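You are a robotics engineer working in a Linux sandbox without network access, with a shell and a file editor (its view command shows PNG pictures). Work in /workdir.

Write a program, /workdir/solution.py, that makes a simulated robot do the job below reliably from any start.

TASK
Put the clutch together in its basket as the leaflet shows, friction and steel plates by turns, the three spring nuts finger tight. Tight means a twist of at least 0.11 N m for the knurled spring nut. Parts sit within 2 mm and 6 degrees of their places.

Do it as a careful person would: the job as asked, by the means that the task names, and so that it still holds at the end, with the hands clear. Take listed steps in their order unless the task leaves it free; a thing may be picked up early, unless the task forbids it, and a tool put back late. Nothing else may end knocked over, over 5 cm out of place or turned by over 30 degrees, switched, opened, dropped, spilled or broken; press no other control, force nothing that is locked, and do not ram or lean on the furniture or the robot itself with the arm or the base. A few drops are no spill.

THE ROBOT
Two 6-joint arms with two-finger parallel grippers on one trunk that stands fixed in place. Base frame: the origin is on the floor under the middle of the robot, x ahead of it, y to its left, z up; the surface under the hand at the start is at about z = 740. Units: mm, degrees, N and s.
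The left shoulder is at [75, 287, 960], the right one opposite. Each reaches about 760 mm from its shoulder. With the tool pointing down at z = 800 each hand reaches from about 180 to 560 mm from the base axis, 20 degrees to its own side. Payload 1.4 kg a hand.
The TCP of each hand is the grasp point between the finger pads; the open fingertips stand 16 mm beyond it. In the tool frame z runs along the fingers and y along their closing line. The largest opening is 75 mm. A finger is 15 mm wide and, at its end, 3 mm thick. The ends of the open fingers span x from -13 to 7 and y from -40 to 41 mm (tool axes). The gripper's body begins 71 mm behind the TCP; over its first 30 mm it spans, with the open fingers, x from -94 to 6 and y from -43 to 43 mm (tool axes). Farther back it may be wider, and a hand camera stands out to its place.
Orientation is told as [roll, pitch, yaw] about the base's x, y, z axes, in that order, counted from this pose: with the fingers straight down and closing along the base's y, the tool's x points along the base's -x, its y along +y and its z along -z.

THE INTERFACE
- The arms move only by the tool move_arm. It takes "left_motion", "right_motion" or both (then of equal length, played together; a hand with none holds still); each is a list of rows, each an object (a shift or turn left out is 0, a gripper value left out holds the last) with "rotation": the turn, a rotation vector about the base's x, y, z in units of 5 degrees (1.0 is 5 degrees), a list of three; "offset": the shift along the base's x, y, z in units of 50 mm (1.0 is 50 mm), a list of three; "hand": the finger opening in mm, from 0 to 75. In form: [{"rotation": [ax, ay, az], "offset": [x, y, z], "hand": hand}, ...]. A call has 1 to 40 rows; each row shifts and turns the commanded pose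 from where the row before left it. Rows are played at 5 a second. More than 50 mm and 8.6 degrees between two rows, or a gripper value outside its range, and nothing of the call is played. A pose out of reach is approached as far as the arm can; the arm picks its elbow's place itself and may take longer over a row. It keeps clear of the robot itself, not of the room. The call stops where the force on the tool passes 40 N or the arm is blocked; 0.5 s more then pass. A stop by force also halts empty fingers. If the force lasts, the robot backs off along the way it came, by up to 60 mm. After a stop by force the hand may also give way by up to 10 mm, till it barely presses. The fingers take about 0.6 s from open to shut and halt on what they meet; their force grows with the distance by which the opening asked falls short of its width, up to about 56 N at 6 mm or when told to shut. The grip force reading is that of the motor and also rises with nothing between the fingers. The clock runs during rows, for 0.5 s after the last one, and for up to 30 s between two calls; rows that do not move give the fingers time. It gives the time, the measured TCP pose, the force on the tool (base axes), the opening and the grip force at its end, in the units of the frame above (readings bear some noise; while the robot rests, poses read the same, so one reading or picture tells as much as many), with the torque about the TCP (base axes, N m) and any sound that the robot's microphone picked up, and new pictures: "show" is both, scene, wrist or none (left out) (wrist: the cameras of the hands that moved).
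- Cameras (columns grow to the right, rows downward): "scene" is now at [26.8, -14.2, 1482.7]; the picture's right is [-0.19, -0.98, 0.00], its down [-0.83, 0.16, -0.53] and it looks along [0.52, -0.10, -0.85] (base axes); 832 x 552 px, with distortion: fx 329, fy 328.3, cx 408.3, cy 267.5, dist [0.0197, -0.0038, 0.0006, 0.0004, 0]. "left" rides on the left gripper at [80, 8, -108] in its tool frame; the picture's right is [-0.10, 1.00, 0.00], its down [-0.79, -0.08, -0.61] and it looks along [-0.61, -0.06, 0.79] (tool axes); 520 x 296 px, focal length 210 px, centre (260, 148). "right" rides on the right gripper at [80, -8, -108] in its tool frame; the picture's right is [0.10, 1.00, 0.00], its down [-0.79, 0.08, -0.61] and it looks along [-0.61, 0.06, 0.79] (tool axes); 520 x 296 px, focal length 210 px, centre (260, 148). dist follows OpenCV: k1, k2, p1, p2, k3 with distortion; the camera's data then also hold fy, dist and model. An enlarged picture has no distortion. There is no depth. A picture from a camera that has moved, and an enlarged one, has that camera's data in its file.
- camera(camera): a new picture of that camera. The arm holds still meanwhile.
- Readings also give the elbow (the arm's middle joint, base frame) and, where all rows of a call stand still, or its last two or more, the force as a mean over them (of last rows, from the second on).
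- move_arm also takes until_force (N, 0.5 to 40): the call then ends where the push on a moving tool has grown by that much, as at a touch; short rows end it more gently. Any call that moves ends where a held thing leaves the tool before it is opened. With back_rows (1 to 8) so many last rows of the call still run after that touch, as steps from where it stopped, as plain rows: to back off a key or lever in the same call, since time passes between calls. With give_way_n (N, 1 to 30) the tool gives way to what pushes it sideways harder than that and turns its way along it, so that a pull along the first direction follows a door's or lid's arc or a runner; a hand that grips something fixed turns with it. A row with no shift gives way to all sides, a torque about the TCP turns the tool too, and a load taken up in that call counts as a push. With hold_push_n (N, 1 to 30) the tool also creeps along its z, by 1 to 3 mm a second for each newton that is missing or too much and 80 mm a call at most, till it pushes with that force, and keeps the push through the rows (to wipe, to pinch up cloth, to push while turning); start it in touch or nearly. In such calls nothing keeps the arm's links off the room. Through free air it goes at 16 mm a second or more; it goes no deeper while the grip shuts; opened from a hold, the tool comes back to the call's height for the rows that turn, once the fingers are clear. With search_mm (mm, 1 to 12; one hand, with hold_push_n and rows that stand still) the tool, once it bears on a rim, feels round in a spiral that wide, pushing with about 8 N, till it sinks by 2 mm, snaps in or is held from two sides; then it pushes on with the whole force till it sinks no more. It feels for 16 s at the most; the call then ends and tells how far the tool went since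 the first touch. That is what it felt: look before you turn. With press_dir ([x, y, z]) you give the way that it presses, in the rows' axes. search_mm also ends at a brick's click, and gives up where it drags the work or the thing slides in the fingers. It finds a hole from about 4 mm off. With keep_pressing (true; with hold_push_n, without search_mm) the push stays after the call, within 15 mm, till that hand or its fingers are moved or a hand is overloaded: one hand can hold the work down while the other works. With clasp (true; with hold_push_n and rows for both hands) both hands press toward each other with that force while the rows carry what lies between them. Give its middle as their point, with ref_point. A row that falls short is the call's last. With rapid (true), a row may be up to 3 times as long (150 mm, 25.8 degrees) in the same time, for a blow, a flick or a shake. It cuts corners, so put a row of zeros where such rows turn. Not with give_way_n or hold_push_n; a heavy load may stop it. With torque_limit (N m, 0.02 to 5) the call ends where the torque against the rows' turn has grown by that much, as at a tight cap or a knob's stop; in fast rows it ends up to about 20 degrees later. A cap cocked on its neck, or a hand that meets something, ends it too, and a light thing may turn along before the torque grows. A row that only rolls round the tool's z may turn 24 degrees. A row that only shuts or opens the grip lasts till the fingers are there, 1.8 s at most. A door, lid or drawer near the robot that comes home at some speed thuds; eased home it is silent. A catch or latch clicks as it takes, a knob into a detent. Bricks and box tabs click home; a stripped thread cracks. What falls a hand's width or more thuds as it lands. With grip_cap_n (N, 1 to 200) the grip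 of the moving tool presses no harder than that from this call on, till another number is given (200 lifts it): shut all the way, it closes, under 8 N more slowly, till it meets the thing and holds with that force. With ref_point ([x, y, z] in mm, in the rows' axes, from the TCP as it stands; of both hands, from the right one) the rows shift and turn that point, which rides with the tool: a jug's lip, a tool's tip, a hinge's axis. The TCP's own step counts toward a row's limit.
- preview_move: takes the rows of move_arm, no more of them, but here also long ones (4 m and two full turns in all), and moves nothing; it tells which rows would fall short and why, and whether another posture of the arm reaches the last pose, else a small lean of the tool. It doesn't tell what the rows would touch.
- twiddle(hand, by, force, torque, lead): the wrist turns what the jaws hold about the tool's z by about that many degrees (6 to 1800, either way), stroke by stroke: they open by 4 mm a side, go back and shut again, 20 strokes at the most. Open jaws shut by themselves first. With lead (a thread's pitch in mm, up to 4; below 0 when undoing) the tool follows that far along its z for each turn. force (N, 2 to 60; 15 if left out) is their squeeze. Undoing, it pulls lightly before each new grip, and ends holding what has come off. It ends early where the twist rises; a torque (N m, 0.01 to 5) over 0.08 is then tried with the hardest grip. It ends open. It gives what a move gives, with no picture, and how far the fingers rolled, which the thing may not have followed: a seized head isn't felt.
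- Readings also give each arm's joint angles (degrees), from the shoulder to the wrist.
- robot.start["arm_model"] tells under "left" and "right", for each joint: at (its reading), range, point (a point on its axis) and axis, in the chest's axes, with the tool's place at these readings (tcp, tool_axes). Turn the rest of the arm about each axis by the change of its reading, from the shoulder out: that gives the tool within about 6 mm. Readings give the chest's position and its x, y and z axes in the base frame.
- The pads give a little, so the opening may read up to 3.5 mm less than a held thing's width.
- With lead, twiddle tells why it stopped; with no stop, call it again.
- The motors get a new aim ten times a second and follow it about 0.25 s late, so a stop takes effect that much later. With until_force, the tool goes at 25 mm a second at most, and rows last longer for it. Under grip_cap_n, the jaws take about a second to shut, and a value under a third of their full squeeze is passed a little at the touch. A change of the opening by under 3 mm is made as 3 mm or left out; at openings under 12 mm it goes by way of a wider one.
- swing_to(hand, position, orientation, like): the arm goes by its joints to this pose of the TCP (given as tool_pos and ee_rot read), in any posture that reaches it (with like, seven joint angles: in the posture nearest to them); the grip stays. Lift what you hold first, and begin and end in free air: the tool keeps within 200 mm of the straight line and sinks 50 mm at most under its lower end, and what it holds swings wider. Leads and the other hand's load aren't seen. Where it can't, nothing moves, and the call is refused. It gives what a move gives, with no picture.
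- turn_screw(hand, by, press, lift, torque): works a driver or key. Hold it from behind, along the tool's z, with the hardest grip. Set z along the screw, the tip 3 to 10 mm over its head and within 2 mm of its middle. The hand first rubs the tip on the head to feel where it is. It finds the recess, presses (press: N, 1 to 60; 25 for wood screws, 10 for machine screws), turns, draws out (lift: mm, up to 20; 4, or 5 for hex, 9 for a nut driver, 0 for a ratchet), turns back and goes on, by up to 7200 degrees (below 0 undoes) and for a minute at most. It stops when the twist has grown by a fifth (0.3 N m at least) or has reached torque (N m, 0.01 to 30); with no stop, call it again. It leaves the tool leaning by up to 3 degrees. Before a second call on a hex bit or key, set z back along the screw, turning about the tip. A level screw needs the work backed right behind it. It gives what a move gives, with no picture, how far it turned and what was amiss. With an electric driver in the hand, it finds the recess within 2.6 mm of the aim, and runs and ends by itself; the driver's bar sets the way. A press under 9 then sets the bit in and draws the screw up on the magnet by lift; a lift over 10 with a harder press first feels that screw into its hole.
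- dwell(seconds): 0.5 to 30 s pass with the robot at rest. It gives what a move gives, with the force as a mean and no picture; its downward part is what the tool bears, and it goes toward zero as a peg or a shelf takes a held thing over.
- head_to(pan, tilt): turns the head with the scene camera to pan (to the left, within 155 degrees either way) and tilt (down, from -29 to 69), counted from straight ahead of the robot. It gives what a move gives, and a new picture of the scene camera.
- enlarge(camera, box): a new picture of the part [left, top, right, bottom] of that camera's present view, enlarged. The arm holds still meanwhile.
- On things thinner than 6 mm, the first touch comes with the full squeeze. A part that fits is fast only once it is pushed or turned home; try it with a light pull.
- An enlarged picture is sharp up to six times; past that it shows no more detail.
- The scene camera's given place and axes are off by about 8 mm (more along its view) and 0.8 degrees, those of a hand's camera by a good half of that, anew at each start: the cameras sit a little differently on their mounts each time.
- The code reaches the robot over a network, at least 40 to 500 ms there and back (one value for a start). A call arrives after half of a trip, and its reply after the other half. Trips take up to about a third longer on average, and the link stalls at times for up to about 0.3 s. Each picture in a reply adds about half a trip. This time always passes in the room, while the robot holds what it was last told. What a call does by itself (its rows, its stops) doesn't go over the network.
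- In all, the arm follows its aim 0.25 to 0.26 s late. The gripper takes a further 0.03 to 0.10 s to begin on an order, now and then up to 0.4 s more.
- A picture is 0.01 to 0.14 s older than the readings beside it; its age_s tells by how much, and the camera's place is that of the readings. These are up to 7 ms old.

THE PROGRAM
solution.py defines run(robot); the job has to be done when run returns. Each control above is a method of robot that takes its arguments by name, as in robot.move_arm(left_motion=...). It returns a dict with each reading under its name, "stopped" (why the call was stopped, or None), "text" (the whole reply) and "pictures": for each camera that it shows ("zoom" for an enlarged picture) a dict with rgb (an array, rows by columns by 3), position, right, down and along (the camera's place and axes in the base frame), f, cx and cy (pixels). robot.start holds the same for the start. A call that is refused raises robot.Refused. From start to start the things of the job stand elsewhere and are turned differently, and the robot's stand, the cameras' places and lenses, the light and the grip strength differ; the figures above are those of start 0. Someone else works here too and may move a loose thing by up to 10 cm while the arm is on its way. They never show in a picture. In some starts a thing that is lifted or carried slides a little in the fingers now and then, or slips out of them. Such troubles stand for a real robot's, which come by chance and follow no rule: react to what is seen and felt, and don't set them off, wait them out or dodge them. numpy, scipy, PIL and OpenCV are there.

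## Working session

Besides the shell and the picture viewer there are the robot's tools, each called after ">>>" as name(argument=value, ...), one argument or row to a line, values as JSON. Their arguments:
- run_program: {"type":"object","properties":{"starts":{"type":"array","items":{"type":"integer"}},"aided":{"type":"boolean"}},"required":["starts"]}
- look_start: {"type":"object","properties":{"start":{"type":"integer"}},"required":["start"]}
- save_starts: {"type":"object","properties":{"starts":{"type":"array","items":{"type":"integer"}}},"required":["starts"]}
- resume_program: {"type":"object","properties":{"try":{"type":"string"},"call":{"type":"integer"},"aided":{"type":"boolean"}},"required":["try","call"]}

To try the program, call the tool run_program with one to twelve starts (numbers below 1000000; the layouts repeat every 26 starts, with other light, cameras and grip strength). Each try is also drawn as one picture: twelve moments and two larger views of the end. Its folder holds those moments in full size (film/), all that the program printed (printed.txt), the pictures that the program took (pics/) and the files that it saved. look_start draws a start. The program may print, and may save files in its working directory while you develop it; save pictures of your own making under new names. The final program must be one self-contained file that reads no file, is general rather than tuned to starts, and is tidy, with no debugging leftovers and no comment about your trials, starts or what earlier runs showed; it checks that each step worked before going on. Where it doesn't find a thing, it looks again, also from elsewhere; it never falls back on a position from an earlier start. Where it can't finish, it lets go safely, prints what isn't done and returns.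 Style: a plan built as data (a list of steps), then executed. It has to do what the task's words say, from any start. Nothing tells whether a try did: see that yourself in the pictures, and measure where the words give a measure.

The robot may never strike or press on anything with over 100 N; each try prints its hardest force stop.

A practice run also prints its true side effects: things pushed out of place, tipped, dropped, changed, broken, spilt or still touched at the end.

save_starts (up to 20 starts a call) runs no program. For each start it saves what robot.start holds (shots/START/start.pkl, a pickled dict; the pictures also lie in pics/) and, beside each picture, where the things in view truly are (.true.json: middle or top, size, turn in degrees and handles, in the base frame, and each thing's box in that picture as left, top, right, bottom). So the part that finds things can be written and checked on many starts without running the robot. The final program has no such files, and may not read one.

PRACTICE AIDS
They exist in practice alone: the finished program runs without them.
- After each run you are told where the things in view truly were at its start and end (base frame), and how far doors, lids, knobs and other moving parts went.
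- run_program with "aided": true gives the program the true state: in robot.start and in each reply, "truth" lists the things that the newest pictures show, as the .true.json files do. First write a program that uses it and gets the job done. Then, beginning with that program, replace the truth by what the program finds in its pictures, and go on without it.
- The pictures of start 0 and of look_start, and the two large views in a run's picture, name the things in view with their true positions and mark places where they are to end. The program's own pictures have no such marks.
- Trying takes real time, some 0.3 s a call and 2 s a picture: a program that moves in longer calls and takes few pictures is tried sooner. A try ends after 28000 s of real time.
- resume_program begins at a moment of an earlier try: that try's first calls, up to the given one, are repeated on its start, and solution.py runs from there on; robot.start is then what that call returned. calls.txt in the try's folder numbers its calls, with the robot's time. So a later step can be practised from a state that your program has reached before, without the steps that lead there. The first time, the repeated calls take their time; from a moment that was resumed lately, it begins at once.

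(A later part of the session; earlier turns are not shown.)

```bash
cd /workdir && cat src/c_belief.py src/d_vision.py
```

```text
# ---------------------------------------------------------------------------------------------------- joint estimate

class Belief:
    """The joint uncertainty of all links, kept by a Kalman filter."""

    def __init__(self):
        self.cov, self.links = np.zeros((0, 0)), []

    def admit(self, link, size):
        self.links.append(link)
        self.cov = np.pad(self.cov, (0, size))
        return slice(len(self.cov) - size, len(self.cov))

    def dismiss(self, link):
        self.cov = np.delete(np.delete(self.cov, link.at, 0), link.at, 1)
        self.links.remove(link)
        start = 0
        for other in self.links:
            other.at = slice(start, start + other.at.stop - other.at.start)
            start = other.at.stop

    def learn(self, camera, sightings):
        """Takes in sightings: (link, its frame in the camera's, the information and the pull of the picture on it)."""
        links, frames, informations, pulls = zip(*sightings)
        H = np.zeros((6 * len(links),) * 2)
        for i, information in enumerate(informations):
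            H[6 * i:6 * i + 6, 6 * i:6 * i + 6] = information
        done = np.zeros(len(self.cov))
        for _ in range(3):
            now, rates = zip(*[link.seen_from(camera) for link in links])
            J = np.vstack(rates)
            off = np.concatenate([gap(a, b) for a, b in zip(frames, now)]) - J @ done
            gain = self.cov @ J.T @ inv(np.eye(len(H)) + H @ J @ self.cov @ J.T)
            step = gain @ (np.concatenate(pulls) - H @ off) - done
            for link in self.links:
                link.absorb(step[link.at])
            done += step
        self.cov = self.cov - gain @ H @ J @ self.cov
        self.cov = (self.cov + self.cov.T) / 2


class Link:
    """A frame that rides on a parent, at a place known up to sigma along and about its own axes."""

    def __init__(self, belief, parent, local, sigma, shape=None):
        self.belief, self.shape, self.score = belief, shape, 0.0
        self.at = belief.admit(self, len(sigma))
        self.hang(parent, local, sigma)

    def hang(self, parent, local, sigma):
        self.parent, self.local = parent, local
        self.loosen(sigma, keep=0.0)

    def loosen(self, sigma, keep=1.0):
        cov = self.belief.cov
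        cov[self.at] *= keep
        cov[:, self.at] *= keep
        cov[self.at, self.at] += np.diag(np.square(sigma))

    def jostle(self, pivot, sigma):
        """Allows for a motion along and about the parent's axes, at a pivot in the parent's frame."""
        rates = turned(self.local[:3, :3].T, carried(np.diag(sigma), self.local[:3, 3] - pivot))
        self.belief.cov[self.at, self.at] += rates @ rates.T

    def absorb(self, step):
        self.local = self.local @ moved(np.eye(4), step)

    def own_rates(self):
        return turned(self.local[:3, :3], np.eye(6))

    @property
    def T(self):
        return self.local if self.parent is None else self.parent.T @ self.local

    @property
    def place(self):
        return self.T[:3, 3]

    def state(self):
        """The frame, and its rates of motion with each unknown."""
        T, rates = self.parent.state() if self.parent else (np.eye(4), np.zeros((6, len(self.belief.cov))))
        rates = carried(rates, T[:3, :3] @ self.local[:3, 3])
        rates[:, self.at] = turned(T[:3, :3], self.own_rates())
        return T @ self.local, rates

    def seen_from(self, other):
        (A, a), (B, b) = other.state(), self.state()
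        return inv(A) @ B, turned(A[:3, :3].T, b - carried(a, B[:3, 3] - A[:3, 3]))

    def doubt(self, other):
        """How far the place relative to another link may be off, as a standard deviation."""
        J = self.seen_from(other)[1][:3]
        return math.sqrt(np.linalg.eigvalsh(J @ self.belief.cov @ J.T)[-1])


# ------------------------------------------------------------------------------------------------------------ vision

def told_frame(picture):
    u, _, v = np.linalg.svd(np.c_[picture['right'], picture['down'], picture['along']])
    return frame(picture['position'], u @ v)


def tint(rgb, kind):
    """How surely each pixel has the red of a spring or the gold of a nut, from 0 to 1."""
    r, g, b = np.moveaxis(rgb.astype('f4'), -1, 0)
    excess = r - np.maximum(g, b) if kind == 'spring' else g - b - 2 * np.maximum(r - 1.5 * g, 0) - np.maximum(g - r, 0)
    return np.clip((excess / (r + g + b + 12) - 0.17) / 0.16, 0, 1)


class View:
    """A picture without distortion, and the edges in it."""

    def __init__(self, rgb, f, centre, camera):
        self.rgb, self.f, self.centre, self.camera, self.maps = rgb, f, centre, camera, []
        self.image = cv2.GaussianBlur(np.sqrt(rgb.astype('f4') + 8) * 16, (0, 0), 0.9)

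    def reds(self, depth):
        """The view with only its red things, as filled patches, at three pixels a mm or less at that depth."""
        scale = min(1.0, 3 * depth / self.f[0])
        red = tint(cv2.resize(self.rgb, None, fx=scale, fy=scale, interpolation=cv2.INTER_AREA), 'spring')
        size = int(2.8 * scale * self.f[0] / depth) * 2 + 1
        red = cv2.morphologyEx(red, cv2.MORPH_CLOSE, cv2.getStructuringElement(cv2.MORPH_ELLIPSE, (size, size)))
        return View(np.dstack([200 * red ** 2] * 3), self.f * scale, (self.centre + 0.5) * scale - 0.5, self.camera)

    def pixel(self, points):
        """Where points given in the camera's frame are shown."""
        return self.centre + self.f * points[..., :2] / np.maximum(points[..., 2:], 1)

    def shown(self, points):
        """Where points given in the base frame are shown."""
        return self.pixel(put(inv(self.camera.T), points))

    def hit(self, uv, height):
        """Where the ray through a pixel comes down to that height."""
        T = self.camera.T
        ray = T[:3, :3] @ np.r_[(uv - self.centre) / self.f, 1]
        return T[:3, 3] + ray * (height - T[2, 3]) / min(ray[2], -0.01)

    def scale(self, point):
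        """Pixels a mm at a point."""
        return self.f[0] / max(put(inv(self.camera.T), point)[2], 60)

    def normals(self, points, along):
        """Where edge points given in the camera's frame are shown, and the edges' normals there."""
        uv = self.pixel(points)
        return uv, unit((self.pixel(points + 0.1 * along) - uv)[:, ::-1] * [1, -1])

    def within(self, uv, margin):
        return ((uv > margin) & (uv < np.array(self.image.shape[1::-1]) - 1 - margin)).all(-1)

    def peaks(self, uv, normal, reach):
        """Offsets and strengths of the three clearest edges across each point."""
        s = np.arange(-reach - 2, reach + 3)
        total = 0
        for t in (-1.5, 0, 1.5):
            xy = ((uv + t * normal[:, ::-1] * [-1, 1])[:, None] + s[:, None] * normal[:, None]).astype('f4')
            total = total + cv2.remap(self.image, xy[..., 0], xy[..., 1], cv2.INTER_LINEAR, borderMode=cv2.BORDER_REPLICATE)
        slope = norm(total[:, 2:] - total[:, :-2], axis=2) / (6 * math.sqrt(3))
        a, b, c = slope[:, :-2], slope[:, 1:-1], slope[:, 2:]
        nearby = cv2.dilate(slope, np.ones((1, 9), 'u1'))[:, 1:-1]
        strength = np.where((b >= a) & (b > c) & (b > 0.3 * nearby) & (b > 1), b, 0)
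        offset = s[2:-2] + np.clip(0.5 * (a - c) / np.minimum(a - 2 * b + c, -1e-6), -1, 1)
        k = np.argsort(-strength, axis=1)[:, :3]
        return np.take_along_axis(offset, k, 1), np.take_along_axis(strength, k, 1)

    def edge_maps(self):
        """How clearly an edge runs through each place of the picture at half size, for eight directions."""
        if not self.maps:
            gx, gy = (cv2.Sobel(self.image, cv2.CV_32F, a, 1 - a) / 8 for a in (1, 0))
            xx, xy, yy = (gx * gx).mean(2), (gx * gy).mean(2), (gy * gy).mean(2)
            for i in range(8):
                c, s = math.cos(i * math.pi / 8), math.sin(i * math.pi / 8)
                g = np.maximum(c * c * xx + 2 * c * s * xy + s * s * yy, 0)
                m = cv2.GaussianBlur((g / (xx + yy + 1e-6)) ** 4 * g / (g + 6), (0, 0), 1.6)
                m = cv2.resize(m, None, fx=0.5, fy=0.5, interpolation=cv2.INTER_AREA)
                self.maps.append(m - 0.7 * cv2.blur(m, (15, 15)))
        return self.maps

    def slide(self, uv, normal, reach):
        """The mean edge score of these points for each shift within reach, and the shifts."""
        r = int(reach / 2) + 1
        way = np.round(np.arctan2(normal[:, 1], normal[:, 0]) / math.pi * 8).astype(int) % 8
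        score = np.zeros((2 * r + 1, 2 * r + 1), 'f4')
        inside = self.within(uv, 0)
        for i, m in enumerate(self.edge_maps()):
            m = cv2.copyMakeBorder(m, r, r + 1, r, r + 1, cv2.BORDER_CONSTANT, value=0)
            for u, v in np.round(uv[(way == i) & inside] / 2 - 0.25).astype(int):
                score += m[v:v + 2 * r + 1, u:u + 2 * r + 1]
        steps = 2.0 * np.arange(-r, r + 1)
        return score / max(inside.sum(), 0.7 * len(uv), 1), np.stack(np.meshgrid(steps, steps), -1)


class Fit:
    """Lays the outlines of some bodies onto a view. They move with z, which the belief holds to be standard normal."""

    def __init__(self, view, bodies, screens=()):
        self.view, self.count = view, len(bodies)
        self.links = list(bodies) + [s for s in screens if s not in bodies]
        self.start, rates = zip(*[link.seen_from(view.camera) for link in self.links])
        cov = np.vstack(rates) @ view.camera.belief.cov @ np.vstack(rates[:self.count]).T
        spread, ways = np.linalg.eigh(cov[:6 * self.count])
        self.basis = (cov @ ways[:, spread > 1e-5] / np.sqrt(spread[spread > 1e-5])).reshape(len(self.links), 6, -1)
        self.z = np.zeros(self.basis.shape[2])
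        self.seen, self.shares, self.scores, self.score = {}, {}, {}, 0.0

    def frame(self, i):
        return moved(self.start[i], self.basis[i] @ self.z)

    def select(self, most):
        """Picks about so many edge points of each body that nothing hides."""
        frames = [self.frame(i) for i in range(len(self.links))]
        backs = [inv(T) for T in frames]
        self.seen, self.shares = {}, {}
        for i, body in enumerate(self.links[:self.count]):
            points, along, outward = body.shape.outline(backs[i][:3, 3])
            probes = put(frames[i], points + 0.35 * outward)
            inside = self.view.within(self.view.pixel(probes), 3) & (probes[:, 2] > 30)
            k = np.flatnonzero(inside)[::1 + inside.sum() // (2 * most)]
            if outward.any():
                k = k[~body.shape.hides(put(backs[i], probes[k]), backs[i][:3, 3])]
            facing = len(k)
            for link, back in zip(self.links, backs):
                if link is not body:
                    k = k[~link.shape.hides(put(back, probes[k]), back[:3, 3])]
            self.shares[body] = inside.mean() * len(k) / max(facing, 1)
            if len(k) >= 12:
                self.seen[i] = points[k], along[k]

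    def project(self, i):
        """The edge points of a body in the camera's frame and in the picture, and their normals there."""
        T = self.frame(i)
        points = put(T, self.seen[i][0])
        return (points, *self.view.normals(points, self.seen[i][1] @ T[:3, :3].T))

    def rates(self, i, points, normal):
        """How many pixels the points go along normal as the body moves."""
        n = normal * self.view.f / points[:, 2:]
        pull = np.c_[n, -(n * points[:, :2]).sum(1) / points[:, 2]]
        return np.c_[pull, np.cross(points - self.frame(i)[:3, 3], pull) * DEG]

    def match(self, i, sigma):
        """The information and the pull that the edges within about sigma pixels give, and how well each point matches."""
        points, uv, normal = self.project(i)
        offset, strength = self.view.peaks(uv, normal, int(2 * sigma + 2))
        weight = strength / (strength + 3) * np.exp(-offset ** 2 / (2 * sigma ** 2))
        best = np.arange(len(weight)), weight.argmax(1)
        J = self.rates(i, points, normal)
        weighted = J.T * weight[best] * 4 / (2 + sigma) ** 2
        soften = inv(np.eye(6) + weighted @ J @ np.diag(self.links[i].shape.VAGUENESS) ** 2)
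        return weighted @ J, weighted @ offset[best], weight[best], soften

    def refine(self, sigmas):
        for sigma in sigmas:
            H, g = np.eye(len(self.z)), -self.z
            for i in self.seen:
                information, pull = self.match(i, sigma)[:2]
                H, g = H + self.basis[i].T @ information @ self.basis[i], g + self.basis[i].T @ pull
            self.z = self.z + np.linalg.solve(H, g)

    def rate(self):
        matches = {self.links[i]: self.match(i, 0.9)[2] for i in self.seen}
        self.scores = {body: float(m.mean()) for body, m in matches.items()}
        self.score = float(np.concatenate(list(matches.values())).mean()) if matches else 0.0
        return self.score

    def guesses(self, tries):
        """Random draws of z, each slid to where its outline meets most edges; the best first."""
        rng, found = np.random.default_rng(0), []
        for attempt in range(tries):
            fresh = attempt <= tries / 2
            around = 0 * self.z if fresh else max(found, key=lambda f: f[0])[1]
            points = {i: self.project(i)[0] for i in self.seen}
            drift = np.array([np.vstack([self.rates(i, p, np.tile(axis, (len(p), 1))) @ self.basis[i]
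                                         for i, p in points.items()]).mean(0) for axis in np.eye(2)])
            spread = drift @ drift.T + 4 * np.eye(2)
            follow = drift.T @ inv(spread)
            z = rng.normal(size=len(self.z)) * (0 if attempt == 0 else 1.1 if fresh else 0.5)
            self.z = z = around + z - follow @ drift @ z
            uv, normal = (np.vstack(a) for a in zip(*[self.project(i)[1:] for i in self.seen]))
            thin = 1 + len(uv) // 350
            reach = min(130, 3.3 * math.sqrt(spread.diagonal().max())) if fresh else 12
            score, shift = self.view.slide(uv[::thin], normal[::thin], reach)
            whole = shift + drift @ z
            score = score * (1 - 0.012 * ((whole @ inv(spread)) * whole).sum(-1))
            k = np.unravel_index(score.argmax(), score.shape)
            found.append((float(score[k]), z + follow @ shift[k]))
        return [z for _, z in sorted(found, key=lambda f: -f[0])]

    def search(self):
        """Finds the best z and returns its score, from 0 to 1. The less is known, the more guesses are tried."""
        self.select(250)
        if not self.seen:
            return self.rate()
        play = max(norm(self.rates(i, *self.project(i)[::2]) @ self.basis[i], axis=1).mean() for i in self.seen)
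        starts = [self.z] + (self.guesses(int(np.clip(2 * play, 6, 40)))[:1 if play < 4 else 3] if play > 1.5 else [])
        results = []
        for self.z in starts:
            self.select(300)
            self.refine((3, 3, 2, 2) if play > 3 else (2, 1.5))
            if play > 3:
                self.select(300)
            self.refine((1.5, 1.2, 1))
            results.append((self.rate() - 0.001 * self.z @ self.z, self.z, self.seen, self.shares))
        _, self.z, self.seen, self.shares = max(results, key=lambda r: r[0])
        return self.rate()

    def commit(self):
        """Hands what the picture tells to the belief."""
        sightings = []
        for i in self.seen:
            information, pull, _, soften = self.match(i, 1.0)
            sightings.append((self.links[i], self.frame(i), soften @ information, soften @ pull))
        self.view.camera.belief.learn(self.view.camera, sightings)
```

```bash
cd /workdir && cat src/e_arm.py src/f_cell.py
```

```text
# -------------------------------------------------------------------------------------------------------------- arms

class Chain:
    """The six moving joints of an arm, as its model tells them."""
    USED = [0, 1, 3, 4, 5, 6]

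    def __init__(self, model, chest):
        self.at, self.range = np.array(model['at'])[self.USED], np.array(model['range'], float)[self.USED]
        self.points = put(chest, np.array(model['point'])[self.USED])
        self.axes = unit(np.array(model['axis'])[self.USED]) @ chest[:3, :3].T
        u, _, v = np.linalg.svd(np.array(model['tool_axes']).T)
        self.tool = chest @ frame(model['tcp'], u @ v)
        self.range[2, 0] = 6.0

    def forward(self, q):
        """The tool's frame and its rates of motion with each joint."""
        R, t, points, axes = np.eye(3), np.zeros(3), [], []
        for point, axis, angle in zip(self.points, self.axes, q - self.at):
            points.append(R @ point + t)
            axes.append(R @ axis)
            R = R @ rotation(axis * angle)
            t = points[-1] - R @ point
        T = frame(t, R) @ self.tool
        return T, np.vstack([np.cross(axes, T[:3, 3] - points).T * DEG, np.transpose(axes)])

    def inverse(self, goal, q):
        """The joint angles nearest to reaching goal, and what is missing."""
        weight = np.array([1, 1, 1, 3.5, 3.5, 3.5])
        for _ in range(25):
            T, J = self.forward(q)
            miss, J = gap(T, goal) * weight, J * weight[:, None]
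            step = np.linalg.solve(J.T @ J + 0.003 * np.eye(6), J.T @ miss)
            q, before = np.clip(q + step * min(1, 30 / (np.abs(step).max() + 1e-9)), *self.range.T), q
            if np.abs(q - before).max() < 0.003:
                break
        return q, norm(miss)


class Joints(Link):
    """Where the joints truly bring the tool: each has an offset, sags under its load and lags by its play."""
    SIGMA = [3.0] * 6 + [0, 0.5, 0.5, 0.5, 0.3, 0] + [0.06] * 6

    def __init__(self, belief, base, chain):
        super().__init__(belief, base, np.eye(4), self.SIGMA)
        self.chain, self.origin = chain, inv(base.local)
        self.errors = np.r_[np.zeros(12), -0.16, 0, 0, 0, -0.08, -0.08]
        self.q, self.side = chain.at, np.zeros(6)

    def side_at(self, q):
        """Against which side of its play each joint lies after going to q, from -1 to 1."""
        return np.clip(self.side + (q - self.q) / 0.18, -1, 1)

    def effects(self, q, side):
        T, J = self.chain.forward(q)
        load = carried(J, T[:3, :3] @ [-44, 0, -130])[2] / 5
        return np.hstack([np.eye(6), np.diag(load), np.diag(side)])

    def follow(self, q):
        self.side, self.q = self.side_at(q), q
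        self.absorb(0)

    def absorb(self, step):
        self.errors = self.errors + step
        effects = self.effects(self.q, self.side)
        T, J = self.chain.forward(self.q + effects @ self.errors)
        self.local, self.rates = self.origin @ T, J @ effects

    def own_rates(self):
        return self.rates


class Arm:
    """One arm, steered joint by joint so that the friction of each can be made up for."""
    SCATTER = np.array([0.14, 0.25, 0.25, 0.25, 0.15, 0.15])
    STIFFNESS = np.array([80e3, 80e3, 80e3, 10e3, 10e3, 10e3])
    FRICTION, DRAG = np.array([0.2, 1.15, 0.42, 0.7, 0.55, 0.55]), 0.3
    CRUISE = BOARD + 115
    UNMODELLED = np.array([0.6, 0.6, 0.6, 0.2, 0.2, 0.2])

    def __init__(self, robot, belief, side):
        self.robot, self.side, self.reading = robot, side, robot.start
        chest = frame(robot.start['chest position'], np.transpose(robot.start['chest axes']))
        self.chain = Chain(robot.start['arm_model'][side], chest)
        self.foot = self.chain.points[0]
        self.base = Link(belief, None, frame(self.foot), [12, 12, 12, 1, 1, 1])
        self.joints = Joints(belief, self.base, self.chain)
        self.hand = Link(belief, self.joints, np.eye(4), self.UNMODELLED, Fingers())
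        self.lens = robot.start['pictures'][side]
        self.camera = Link(belief, self.hand, inv(self.told()) @ told_frame(self.lens), [4.5] * 3 + [0.5] * 3)
        self.friction, self.bias = self.FRICTION, np.array([0, 0, 0.1, 0.3, 0, 0])
        self.command, self.held = self.told(), None
        self.read(robot.start)

    def told(self):
        roll, pitch, yaw = self.reading[self.side + '_ee_rot']
        return frame(self.reading[self.side + '_tool_pos'], tool_axes(yaw, -pitch, roll))

    @property
    def q(self):
        return self.joints.q

    @property
    def width(self):
        return self.hand.shape.width

    def read(self, reading):
        self.reading = reading
        q = self.chain.inverse(self.told(), np.array(reading[self.side + '_joint angles'])[Chain.USED])[0]
        keep = math.exp(-norm(q - self.q) / 25) if norm(q - self.q) > 0.02 else 1.0
        self.joints.follow(q)
        self.hand.local = moved(np.eye(4), keep * gap(np.eye(4), self.hand.local))
        self.hand.loosen(math.sqrt(1 - keep ** 2) * (self.UNMODELLED + 0.3), keep)
        self.hand.shape.width = reading[self.side + '_width']

    def solve(self, goal, near=None):
        """The joint readings at which the hand is at goal, and what is missing."""
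        seed = self.q if near is None else near
        q, miss = self.chain.inverse(inv(self.base.T @ self.joints.origin) @ goal @ inv(self.hand.local), seed)
        rough = q - self.joints.effects(q, self.joints.side) @ self.joints.errors
        return q - self.joints.effects(rough, self.joints.side_at(rough)) @ self.joints.errors, miss

    def pose(self, q):
        """Where the hand is at these joint readings."""
        true = q + self.joints.effects(q, 0 * q) @ self.joints.errors
        return self.base.T @ self.joints.origin @ self.chain.forward(true)[0] @ self.hand.local

    def track(self, goals):
        """The joint readings for a row of poses of the hand."""
        path = [self.q]
        for goal in goals:
            path.append(self.solve(goal, path[-1])[0])
        return path[1:]

    def play(self, commands, widths, **options):
        """Sends the joints through these angles, one row each where the limits allow."""
        rows = []
        for q, width in zip(commands, widths):
            T = self.chain.forward(q)[0]
            motion, self.command = gap(self.command, T), T
            n = int(1 + max(norm(motion[:3]) / 48, norm(motion[3:]) / 8.4))
            row = {'offset': list(motion[:3] / 50 / n), 'rotation': list(motion[3:] / 5 / n)}
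            rows += [row if width is None else dict(row, hand=float(width))] * n
        self.send(rows, **options)

    def send(self, rows, **options):
        for i in range(0, len(rows), 40):
            self.read(self.robot.move_arm(**{self.side + '_motion': rows[i:i + 40]}, **options))
            if self.reading['stopped']:
                self.command = self.told()
                raise Mishap(self.reading['stopped'])

    def lead_for(self, q, push):
        """How far each joint has to be led to bear what the hand holds, and to push with that or with the fingertips."""
        T, J = self.chain.forward(q)
        point, weight = (self.held.local[:3, 3], KINDS[self.held.kind].weight) if self.held else (TIP, 0.0)
        return carried(J, T[:3, :3] @ point)[:3].T @ (push + UP * weight) / DEG ** 2 / self.STIFFNESS

    def drive(self, path, width=None, pushes=0.0, touching=False):
        """Takes the joints along a path, leading each by its friction. Where it ends in free air, the lead is learnt."""
        commands, before, way = [], self.q, np.zeros(6)
        moving = np.abs(np.array(path) - self.q).max(0) > 0.03
        for q, push in zip(path, np.broadcast_to(pushes, (len(path), 3))):
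            way = np.where(np.abs(q - before) > 0.005, np.sign(q - before), way) * moving
            commands.append(q + self.bias + self.friction * way + self.lead_for(q, push))
            before = q
        self.play(commands, np.broadcast_to(width, len(path)))
        if not touching:
            short = np.clip(path[-1] - self.q, -0.8, 0.8) * np.abs(way)
            self.bias = np.clip(self.bias + 0.3 * short, -1.4, 1.4)
            self.friction = np.clip(self.friction + 0.1 * short * way, 0.6 * self.FRICTION, 1.6 * self.FRICTION)

    def glide(self, *goals, pace=25.0, width=None):
        """Moves the hand along straight lines through the goals, by pace mm a row."""
        poses = []
        for here, goal in zip((self.hand.T,) + goals, goals):
            motion = gap(here, goal)
            n = int(1 + max(norm(motion[:3]), 4 * norm(motion[3:])) / pace)
            poses += [moved(here, motion * (i + 1) / n) for i in range(n)]
        self.drive(self.track(poses), width)

    def feel(self, goal, pivot, press, reach, twist, rows=30):
        """Takes the hand down to goal and works it to and fro there, about a pivot on the hand, under a light push."""
        here, t = self.hand.T, np.arange(1.0, rows + 1)
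        ahead = polar(1, bearing(here[:3, 3] - self.foot))
        swell = np.clip(np.minimum(t - 3, rows - t) / 4, 0, 1)
        waves = [swell * np.sin(2 * math.pi * t / period) for period in (7, 11, 5)]
        shifts = reach * (np.outer(waves[0], ahead) + 0.7 * np.outer(waves[1], np.cross(UP, ahead)))
        poses = []
        for share, shift, turn in zip(np.clip(t / 6, 0, 1), shifts, twist * waves[2]):
            T = moved(here, share * gap(here, goal))
            poses.append(upright(put(T, pivot) + shift, turn) @ frame(-put(T, pivot)) @ T)
        drag = self.DRAG * swell[:, None] * unit(np.gradient(shifts, axis=0))
        self.drive(self.track(poses), pushes=press * np.clip((t[:, None] - 3) / 4, 0, 1) * (drag - UP), touching=True)

    def relax(self):
        self.drive([self.q], touching=True)

    def lift(self, height=45.0):
        self.glide(raised(self.hand.T, height), pace=9)

    def aloft(self, T, near):
        """The joint readings for a pose, raised till hand and load pass over everything and drawn in to a bent elbow."""
        points = np.vstack([Fingers.skin(20)] + ([put(self.held.local, self.held.shape.edges[0])] if self.held else []))
        T = raised(T, max(0.0, self.CRUISE - put(T, points)[:, 2].min()))
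        for inward in range(0, 80, 5):
            q, miss = self.solve(frame(polar(-inward, bearing(T[:3, 3] - self.foot))) @ T, near)
            if q[2] > 25 and miss < 0.5:
                break
        return q

    def between(self, a, b):
        motion = gap(self.chain.forward(a)[0], self.chain.forward(b)[0])
        n = int(1 + max(norm(motion[:3]) / 28, norm(motion[3:]) / 6))
        return [a + (b - a) * (i + 1) / n for i in range(n)]

    def travel(self, goal, width=None):
        """Moves the hand to goal: up, across at a safe height, and down."""
        end, miss = self.solve(goal, self.ready(goal))
        if miss > 15:
            raise Mishap(f'the {self.side} hand cannot reach where it is to go')
        up, over = self.aloft(self.hand.T, self.q), self.aloft(goal, end)
        across = [self.aloft(self.pose(q), q) for q in self.between(up, over)]
        self.drive(self.between(self.q, up) + across + self.between(over, end), width)

    def ready(self, goal):
        """A plain posture that faces goal."""
        return np.array([bearing(goal[:3, 3] - self.foot), 45, 80, 20, 90, 0])

    def trim(self, now, goal, tolerance):
        """Moves a frame that rides on the hand toward goal, by those joints that promise to leave the least miss."""
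        T, J = self.chain.forward(self.q + self.joints.errors[:6])
        J = carried(J, now[:3, 3] - self.hand.place) / np.array(tolerance)[:, None]
        miss, options = gap(now, goal) / tolerance, []
        for chosen in list(itertools.product((0, 1), repeat=6))[1:]:
            A = J * chosen
            step = np.linalg.solve(A.T @ A + 0.02 * np.eye(6), A.T @ miss)
            options.append((norm(miss - A @ step) ** 2 + norm(A * self.SCATTER) ** 2, step))
        step = min(options, key=lambda o: o[0])[1]
        play = -self.joints.errors[12:] * (np.sign(step) - self.joints.side) * (step != 0)
        self.drive([self.q + step + play])

    def grip(self, width, force=200):
        self.send([{'hand': float(width)}] * 2, grip_cap_n=force)



# --------------------------------------------------------------------------------------------------------- work cell

class Part(Link):
    def __init__(self, belief, kind, parent, T, sigma):
        super().__init__(belief, parent, inv(parent.T) @ T, sigma, SHAPES[kind])
        self.kind = kind


class Cell:
    """The robot, its cameras and the parts, with all that is believed about them."""
    SEEN, SURE = 0.3, 0.42

    def __init__(self, robot):
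        self.robot, self.belief = robot, Belief()
        self.board = Link(self.belief, None, frame(UP * BOARD), [0, 0, 6, 0, 0, 0])
        self.arms = [Arm(robot, self.belief, side) for side in ('left', 'right')]
        self.lens = robot.start['pictures']['scene']
        self.head = Link(self.belief, None, told_frame(self.lens), np.zeros(6))
        self.scene = Link(self.belief, self.head, np.eye(4), [8, 8, 12, 0.7, 0.7, 0.7])
        self.parts, self.basket, self.arm = [], None, self.arms[0]

    def add(self, kind, T, sigma, parent=None):
        self.parts.append(Part(self.belief, kind, parent or self.board, T, sigma))
        return self.parts[-1]

    def remove(self, part):
        self.parts.remove(part)
        self.belief.dismiss(part)

    def all(self, kind):
        return [p for p in self.parts if p.kind == kind]

    def loose(self, kinds=KINDS):
        return [p for p in self.parts if p.kind in kinds and p.parent is self.board]

    def off_board(self, points):
        """How far points lie outside the board's outline; below 0 inside."""
        return (np.abs(put(inv(self.basket.T), points)[..., :2] - BOARD_MIDDLE) - BOARD_HALF).max(-1)

    def ground(self, points):
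        """The height of the board, or beside it of the table, under these points."""
        return self.board.place[2] - BOARD_THICKNESS * (self.off_board(points) > 0.5)

    def zoom(self, arm, points, margins):
        """An enlarged picture of these points, by the arm's camera or, with no arm, by the scene camera."""
        camera, lens, name = (arm.camera, arm.lens, arm.side) if arm else (self.scene, self.lens, 'scene')
        size, points = np.array(lens['rgb'].shape[1::-1]), put(inv(camera.T), points)
        scale = lens['f'] / np.maximum(points[:, 2:], 40)
        uv, slack = points[:, :2] * scale + [lens['cx'], lens['cy']], np.reshape(margins, (-1, 1)) * scale
        low, high = np.clip((uv - slack).min(0), 0, size), np.clip((uv + slack).max(0), 0, size)
        half = size / 2 * np.clip(((high - low) / size).max(), 1 / 6, 1)
        middle = np.clip((low + high) / 2, half, size - half)
        box = [int(round(v)) for v in (*(middle - half), *(middle + half))]
        shot = self.robot.enlarge(camera=name, box=box)['pictures']['zoom']
        f, centre = np.array([shot['f'], shot.get('fy', shot['f'])]), np.array([shot['cx'], shot['cy']]) - 0.5
        return View(shot['rgb'], f, centre, camera)

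    def picture(self, arm, links):
        """An enlarged picture that holds these links, wherever they may be."""
        camera = arm.camera if arm else self.scene
        points = [put(link.T, link.shape.outline(put(inv(link.T), camera.place))[0]) for link in links]
        return self.zoom(arm, np.vstack(points), np.repeat([4 + 2 * link.doubt(camera) for link in links], [len(p) for p in points]))

    def fit(self, view, links):
        near = [p for p in self.parts if p.kind != 'peg' and any(norm(p.place - link.place) < 150 for link in links)]
        if isinstance(links[0].shape, Coil):
            view = view.reds(norm(links[0].place - view.camera.place))
        fit = Fit(view, links, near + [arm.hand for arm in self.arms])
        fit.search()
        return fit

    def find(self, view, links, widen=None):
        """Fits the links to the view, learns from those that are found there, and tells whether the first one is.

        Where that one fits worse than it should, widen() allows for more, which stands if it makes the fit better."""
        first, fit = links[0], self.fit(view, links)
        if widen and fit.scores.get(first, 0) < max(self.SURE, 0.85 * first.score):
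            cov = self.belief.cov.copy()
            widen()
            wider = self.fit(view, links)
            if wider.scores.get(first, 0) > fit.scores.get(first, 0) + 0.06:
                fit = wider
            else:
                self.belief.cov = cov
        fit.seen = {i: seen for i, seen in fit.seen.items() if fit.scores[links[i]] >= self.SEEN}
        if 0 in fit.seen:
            first.score = fit.scores[first]
            fit.commit()
        return 0 in fit.seen

    def turn_head(self, pan, tilt):
        picture = self.robot.head_to(pan=float(pan), tilt=float(tilt))['pictures']['scene']
        self.head.hang(None, told_frame(picture), [1.5, 1.5, 1.5, 0.2, 0.2, 0.2])

    def park(self, arm):
        side = np.sign(arm.foot[1])
        rest = frame([260, side * 470, BOARD + 240], tool_axes(side * 35, 0))
        if norm(arm.hand.place - rest[:3, 3]) > 60:
            arm.travel(rest)

    def use(self, arm):
        """Parks the other arm, or with no arm both."""
        for other in self.arms:
            if other is not arm:
                self.park(other)
        self.arm = arm or self.arm


def hand_at(tip, heading, tilt):
    """The hand's frame that has the leading corner of the fingertips at tip."""
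    axes = tool_axes(heading, tilt)
    return frame(tip - axes @ TIP, axes)
```

```bash
cd /workdir && cat src/g_find.py src/h_plan.py
```

```text
# ----------------------------------------------------------------------------------------------------------- finding

Guess = collections.namedtuple('Guess', 'kind T sigma parent bonus', defaults=(None, 0.0))


def leans(*angles):
    """Axes that lean by these angles to all sides, about eight degrees apart."""
    return [tipped(a, toward) @ rotation(-UP * toward) for a in angles for toward in np.arange(0, 360, 480 / max(a, 1))]


class Finding(Cell):
    """Finding parts of which nothing is known yet."""
    REGION = (-320, 190), (-480, 480)

    def rate(self, view, guess):
        """How well a guess can be fitted, how much of it is in sight, and where the fit puts it."""
        part = self.add(*guess[:4])
        fit = self.fit(view, [part])
        self.remove(part)
        return fit.score + guess.bonus, fit.shares.get(part, 0), view.camera.T @ fit.frame(0)

    def best(self, view, guesses, in_sight=0.5):
        """The score and the guess that fit best, and where the fit puts it. Guesses that are mostly hidden count less."""
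        rated = [(self.rate(view, guess), guess) for guess in guesses]
        return max(((score * min(1, share / in_sight), guess, T) for (score, share, T), guess in rated), key=lambda r: r[0])

    def adopt(self, view, guess):
        part = self.add(*guess[:4])
        if self.find(view, [part]):
            return part
        self.remove(part)
        return None

    def sweep(self, view, kind, places, axes):
        """Slides a part's big circles over the view, round each of the places. Gives scores and frames, best first."""
        circles = [s.edges()[1] for s in SHAPES[kind].solids if type(s) is Round and s.r > 25]
        points, along = (np.vstack(a)[::len(circles) + 1] for a in zip(*circles))
        back, found = inv(view.camera.T), []
        for place in places:
            middle, reach = view.shown(place), 50 * view.scale(place)
            for R in axes if view.within(middle, 0) and reach < 150 else ():
                T = back @ frame(place, R)
                score, shift = view.slide(*view.normals(put(T, points), along @ T[:3, :3].T), reach)
                k = np.unravel_index(score.argmax(), score.shape)
                found.append((float(score[k]), kind, frame(view.hit(middle + shift[k], place[2]), R)))
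        return sorted(found, key=lambda f: -f[0])

    def region(self, step, heights=(0,)):
        """Places all over the board and the table round it."""
        xs, ys = (np.linspace(low, high, int(2 + (high - low) / step)) for low, high in self.REGION)
        return put(self.basket.T, list(itertools.product(xs, ys, heights)))

    def find_basket(self, arm):
        places = np.array(list(itertools.product(range(300, 861, 80), range(-400, 401, 80), [BOARD])), float)
        view, sites = self.zoom(arm, places, 30), []
        for _, _, T in self.sweep(view, 'basket', places, [np.eye(3)]):
            if len(sites) < 5 and all(apart(T[:3, 3], site) > 40 for site in sites):
                sites.append(T[:3, 3])
        for site in sites:
            view = self.zoom(arm, [site + UP * 25], 100)
            score, guess, _ = self.best(view, [Guess('basket', upright(site, yaw), [6, 6, 0, 0.2, 0.2, 7]) for yaw in (0, -15, 15)])
            self.basket = self.adopt(view, guess) if score > self.SURE else None
            if self.basket:
                for x, y in PEGS:
                    self.add('peg', self.basket.T @ frame([x, y, 0]), np.zeros(6), self.basket)
                return True
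        return False

    def support(self, kind, place):
        """How high a part would lie at a place."""
        rails = self.all('rails')
        if kind in RINGS and (not rails or any(apart(place, r.place) < 25 for r in rails)):
            return self.board.place[2] + SHAPES['rails'].height
        return self.ground(place)

    def postures(self, view, kind, T, yaws):
        """Guesses for a big part that is shown at T: as it is given there, and lying flat."""
        flat = view.hit(view.shown(T[:3, 3]), self.support(kind, T[:3, 3]))
        guesses = [Guess(kind, T @ upright(yaw=yaw), [6, 6, 8, 4, 4, 8]) for yaw in yaws]
        return guesses + [Guess(kind, upright(flat, yaw_of(T) + yaw), [4, 4, 0.3, 0.3, 0.3, 8], None, 0.04) for yaw in yaws if lean(T) < 10]

    def find_big(self, arm, view, missing, axes, heights):
        """Looks for the missing plates and hub wherever their circles show, and tells by a closer picture what lies there."""
        kinds = [kind for kind in +missing if kind not in SMALL]
        proposals = [p for kind in kinds for p in self.sweep(view, kind, self.region(80, heights), axes)]
        tried = []
        for _, _, site in sorted(proposals, key=lambda p: -p[0]):
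            place, left = site[:3, 3], sum(missing[kind] for kind in kinds)
            if left <= 0 or len(tried) >= 7 + 2 * len(kinds):
                break
            known = tried + [p.place for p in self.loose() if p.kind not in SMALL] + [self.basket.place + UP * z for z in (30, 55)]
            if any(norm(view.shown(place) - view.shown(other)) < 22 * view.scale(place) for other in known):
                continue
            tried.append(place)
            close = self.zoom(arm, [place + UP * 12], 72)
            rough = [self.best(close, self.postures(close, kind, site, [0])) for kind in KINDS if kind not in SMALL]
            fine = [self.best(close, self.postures(close, guess.kind, T, range(0, KINDS[guess.kind].period, 15)))
                    for score, guess, T in rough if score > max(0.25, 0.8 * max(r[0] for r in rough))]
            score, guess, _ = max(fine, key=lambda f: f[0], default=(0, None, None))
            if score > self.SURE and missing[guess.kind] > 0 and self.adopt(close, guess):
                missing[guess.kind] -= 1

    def stances(self, view, kind, uv):
        """Guesses for a spring or nut that is shown at uv: standing, leaning or lying."""
        shape = SHAPES[kind]
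        middle, radius, guesses = UP * shape.height / 2, shape.solids[0].r, []
        place = view.hit(uv, self.board.place[2] + middle[2])
        floor, doubt = self.ground(place), 0.3 if abs(self.off_board(place)) > 14 else 5.0
        for plate in self.all('pressure plate'):
            top = plate.place[2] + 4.1
            if apart(view.hit(uv, top + middle[2]), plate.place) < 54:
                floor, doubt = top, 1.0
        for angle, toward in [(0, 0)] + [(40, a) for a in range(0, 360, 60)] + [(90, a) for a in range(0, 180, 30)]:
            R = tipped(angle, toward)
            place = view.hit(uv, floor + middle[2] * R[2, 2] + radius * abs(R[2, 0]))
            sigma = {0: [4, 4, doubt, 0.3, 0.3, 0], 40: [4, 4, 4, 15, 15, 0], 90: [doubt, 4, 4, 13, 0.5, 0]}[angle]
            guesses.append(Guess(kind, frame(place - R @ middle, R), sigma, None, {0: 0.05, 40: -0.03, 90: 0.0}[angle]))
        return guesses

    def find_small(self, arm, view, missing, kind):
        """Looks for the missing springs or nuts where their colour is densest, and fits them to a closer picture."""
        height, (rows, columns) = SHAPES[kind].height, np.indices(view.rgb.shape[:2])
        colour = tint(view.rgb, kind)
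        outline = view.shown(put(self.basket.T, [(x, y, height) for x in np.linspace(*self.REGION[0], 9) for y in np.linspace(*self.REGION[1], 17)]))
        colour *= cv2.fillConvexPoly(np.zeros_like(colour), cv2.convexHull(np.clip(outline, -1e4, 1e4).astype('i4')), 1)

        def blank(point):
            u, v = view.shown(point)
            colour[np.hypot(columns - u, rows - v) < 12 * view.scale(point)] = 0
        for hub, angle in itertools.product([h for h in self.all('hub') if h.parent is self.basket], THREE):
            for z in (32, 42, 52):
                blank(put(hub.T, polar(STUD_CIRCLE, angle, z)))
        for part in self.loose([kind]):
            blank(put(part.T, UP * height / 2))
        for _ in range(missing[kind] + 4):
            dense = cv2.GaussianBlur(colour, (0, 0), 5 * view.scale(view.hit(view.centre, BOARD)))
            uv = np.array(np.unravel_index(dense.argmax(), dense.shape))[::-1]
            if missing[kind] <= 0 or dense.max() < 0.12:
                break
            guesses = self.stances(view, kind, uv)
            middle = put(guesses[0].T, UP * height / 2)
            blank(middle)
            close = self.zoom(arm, [middle], 30)
            score, guess, T = self.best(close, guesses[:1])
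            if score < 0.72:
                score, guess, T = self.best(close, guesses)
            fresh = all(norm(put(T, UP * height / 2) - put(p.T, UP * height / 2)) > 11 for p in self.all(kind))
            if score > self.SURE + 0.06 and fresh and self.adopt(close, guess):
                missing[kind] -= 1
                blank(put(T, UP * height / 2))

    def survey(self, arm, wanted, kinds=KINDS):
        """Looks over the board for those of the wanted parts that are not known yet."""
        missing = collections.Counter({kind: wanted[kind] - len(self.loose([kind])) for kind in kinds})
        view = self.zoom(arm, self.region(200), 10)
        self.find_big(arm, view, missing, leans(0, 8), [5])
        self.find_big(arm, view, missing, leans(0, 8, 16, 24, 32), [10, 50])
        for kind in SMALL:
            self.find_small(arm, view, missing, kind)


# ----------------------------------------------------------------------------------------------------- grip planning

Grip = collections.namedtuple('Grip', 'frame width opening cost')
Move = collections.namedtuple('Move', 'cost part arm grip flip seat')
TILTS = (10, 20, 28, 35, 41, 46, 50, 54, 58)


def pinch(middle, heading, tilt, depth, back=0.0):
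    """The hand's frame that has middle between the pads, the fingertips reaching so far below it."""
    slope, height = math.tan(abs(tilt) * DEG), min(depth, 6.0)
    ahead = (min(height / slope, 12 * math.cos(tilt * DEG)) - height * slope) / 2 + back
    corner = TIP if tilt > 0 else np.array([Fingers.BACK[-1], 0, TIP[2]])
    axes = tool_axes(heading, tilt)
    return frame(np.array(middle) - polar(ahead * np.sign(tilt), heading, depth) - axes @ corner, axes)


@functools.lru_cache(maxsize=None)
def grips_of(kind):
    """The ways to hold a part, in its own frame, the best first."""
    grips = []
    for tilt in TILTS + (-20, -36) * (kind in SMALL):
        cost = ((tilt - 25) / 20) ** 2
        if kind == 'hub':
            grips += [Grip(pinch(polar(11.25 if k % 2 else -11.25, 60 * k, 30), 60 * k, tilt, 6), 48, 60, cost) for k in range(6)]
        elif kind in RINGS:
            spans = {'friction plate': ((41.5, 54), (41.5, 59.9)), 'steel plate': ((37.75, 54), (33.75, 54))}[kind]
            for angle, side, (depth, extra) in itertools.product(range(0, 360, 30), (-90, 90), ((5, 0), (3, 4), (1, 8))):
                inner, outer = spans[angle in SIX]
                site = polar((inner + outer) / 2, angle, 1)
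                grips.append(Grip(pinch(site, angle + side, tilt, depth), outer - inner, outer - inner + 10, cost + extra))
        else:
            width, height = {'pressure plate': (15.9, 15), 'spring': (15, 16.5), 'nut': (18, 9)}[kind]
            for heading, slack, back in itertools.product(range(0, 360, 15), (12, 6), (0, 4.5)):
                grips.append(Grip(pinch(UP * height, heading, tilt, 6, back), width, width + slack, cost + (12 - slack) / 3 + back / 2))
    return sorted(grips, key=lambda grip: grip.cost)


def toward(grip):
    """The level direction from a part's axis to where it is gripped."""
    return unit(put(grip.frame, TIP) * [1, 1, 0])


def stationed(rise, dip, grip):
    """A part's frame so far over its place, its side opposite the grip dipping."""
    return frame(UP * rise, rotation(-dip * np.cross(UP, toward(grip))))


class Planner:
    """Rates poses of the hands by reach and by clearance."""
    BLOCKED = 30.0
    CROWDING = {0.0: BLOCKED, 0.5: 4.0, 1.5: 1.5, 3.0: 0.5, 6.0: 0.0}

    def __init__(self, cell, part):
        self.cell, self.part, self.known = cell, part, {}
        self.others = [(p.shape, p.place, inv(p.T)) for p in cell.parts if p is not part]

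    @staticmethod
    def strain(arm, T):
        """How hard a pose is for the arm; infinite when it is out of reach."""
        swing = wrap(bearing(T[:3, 1]) - 90 - bearing(T[:3, 3] - arm.foot))
        if abs(swing) > 85 or abs(T[2, 1]) > 0.45 or apart(put(T, UP * -150), arm.foot) > 650:
            return math.inf
        q, miss = arm.solve(T, arm.ready(T))
        room = np.minimum(q - arm.chain.range[:, 0], arm.chain.range[:, 1] - q).min()
        if miss > 0.5 or room < 6 or q[2] < 27:
            return math.inf
        return (swing / 45) ** 2 + (max(0, 50 - q[2]) / 14) ** 2 + (max(0, 18 - room) / 8) ** 2

    def crowding(self, T, width, itself=None):
        """How near the hand comes to the ground, to the other parts and, where its frame is given, to the part itself."""
        points = put(T, Fingers.skin(round(width)))
        room = (points[:, 2] - self.cell.ground(points)).min()
        if room < -0.8:
            return math.inf
        near = [(shape, back) for shape, place, back in self.others if apart(place, T[:3, 3]) < shape.size + 170]
        near += [] if itself is None else [(self.part.shape, inv(itself))]
        return max(0.0, 2 - room) * 1.5 + sum(self.CROWDING[shape.clearance(put(back, points))] for shape, back in near)

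    def cost(self, arm, T, width, itself=None):
        key = (arm.side, *np.round(T[:3].ravel(), 1))
            self.known[key] = self.strain(arm, T)
        if self.known[key] < math.inf and (key, width) not in self.known:
            self.known[key, width] = self.crowding(T, width, itself)
        return self.known[key] + self.known.get((key, width), 0.0)

    def move(self, seats, rise, dip, limit, whim):
        """The best way to bring the part to a station over one of the seats, if any costs less than limit.

        A spring or nut that has toppled may end either way up. Whim blurs the costs, so that other ways get tried."""
        part, best, rng = self.part, None, np.random.default_rng(int(10 * whim))
        flips = [np.eye(4)] + [frame(UP * part.shape.height, tipped(180, 0))] * (part.kind in SMALL)
        for grip, flip, arm in itertools.product(grips_of(part.kind), flips, self.cell.arms):
            start, cost = part.T @ flip, grip.cost + whim * rng.random()
            if cost < limit and lean(start) < 120 and lean(start @ grip.frame) > 110:
                cost += self.cost(arm, start @ grip.frame, grip.opening, start)
                for seat in seats if cost < limit else ():
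                    total = cost + self.cost(arm, seat @ stationed(rise + 1.5, dip, grip) @ grip.frame, grip.width + 3)
                    if total < limit:
                        limit, best = total, Move(total, part, arm, grip, flip, seat)
        return best

    def spots(self, step):
        """Free places on the board where the part can be laid down, each with its yaws so many degrees apart."""
        cell, part = self.cell, self.part
        if part.kind in RINGS:
            places = [rails.place + UP * rails.shape.height for rails in cell.all('rails')]
        else:
            places = put(cell.basket.T, list(itertools.product(range(-190, 51, 30), range(-330, 331, 30), [0])))
        others = [p for p in cell.parts if p is not part and not (p.kind == 'rails' and part.kind in RINGS)]
        free, room = [], 12 if part.kind in SMALL else -8
        for place in sorted(places, key=lambda p: apart(p, part.place) + 2 * abs(p[0] - 400)):
            if all(apart(place, p.place) > p.shape.size + part.shape.size + room for p in others):
                free += [place] * all(apart(place, other) > 80 for other in free)
        return [upright(place, yaw) for place in free[:4] for yaw in range(0, 360, step)]
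```

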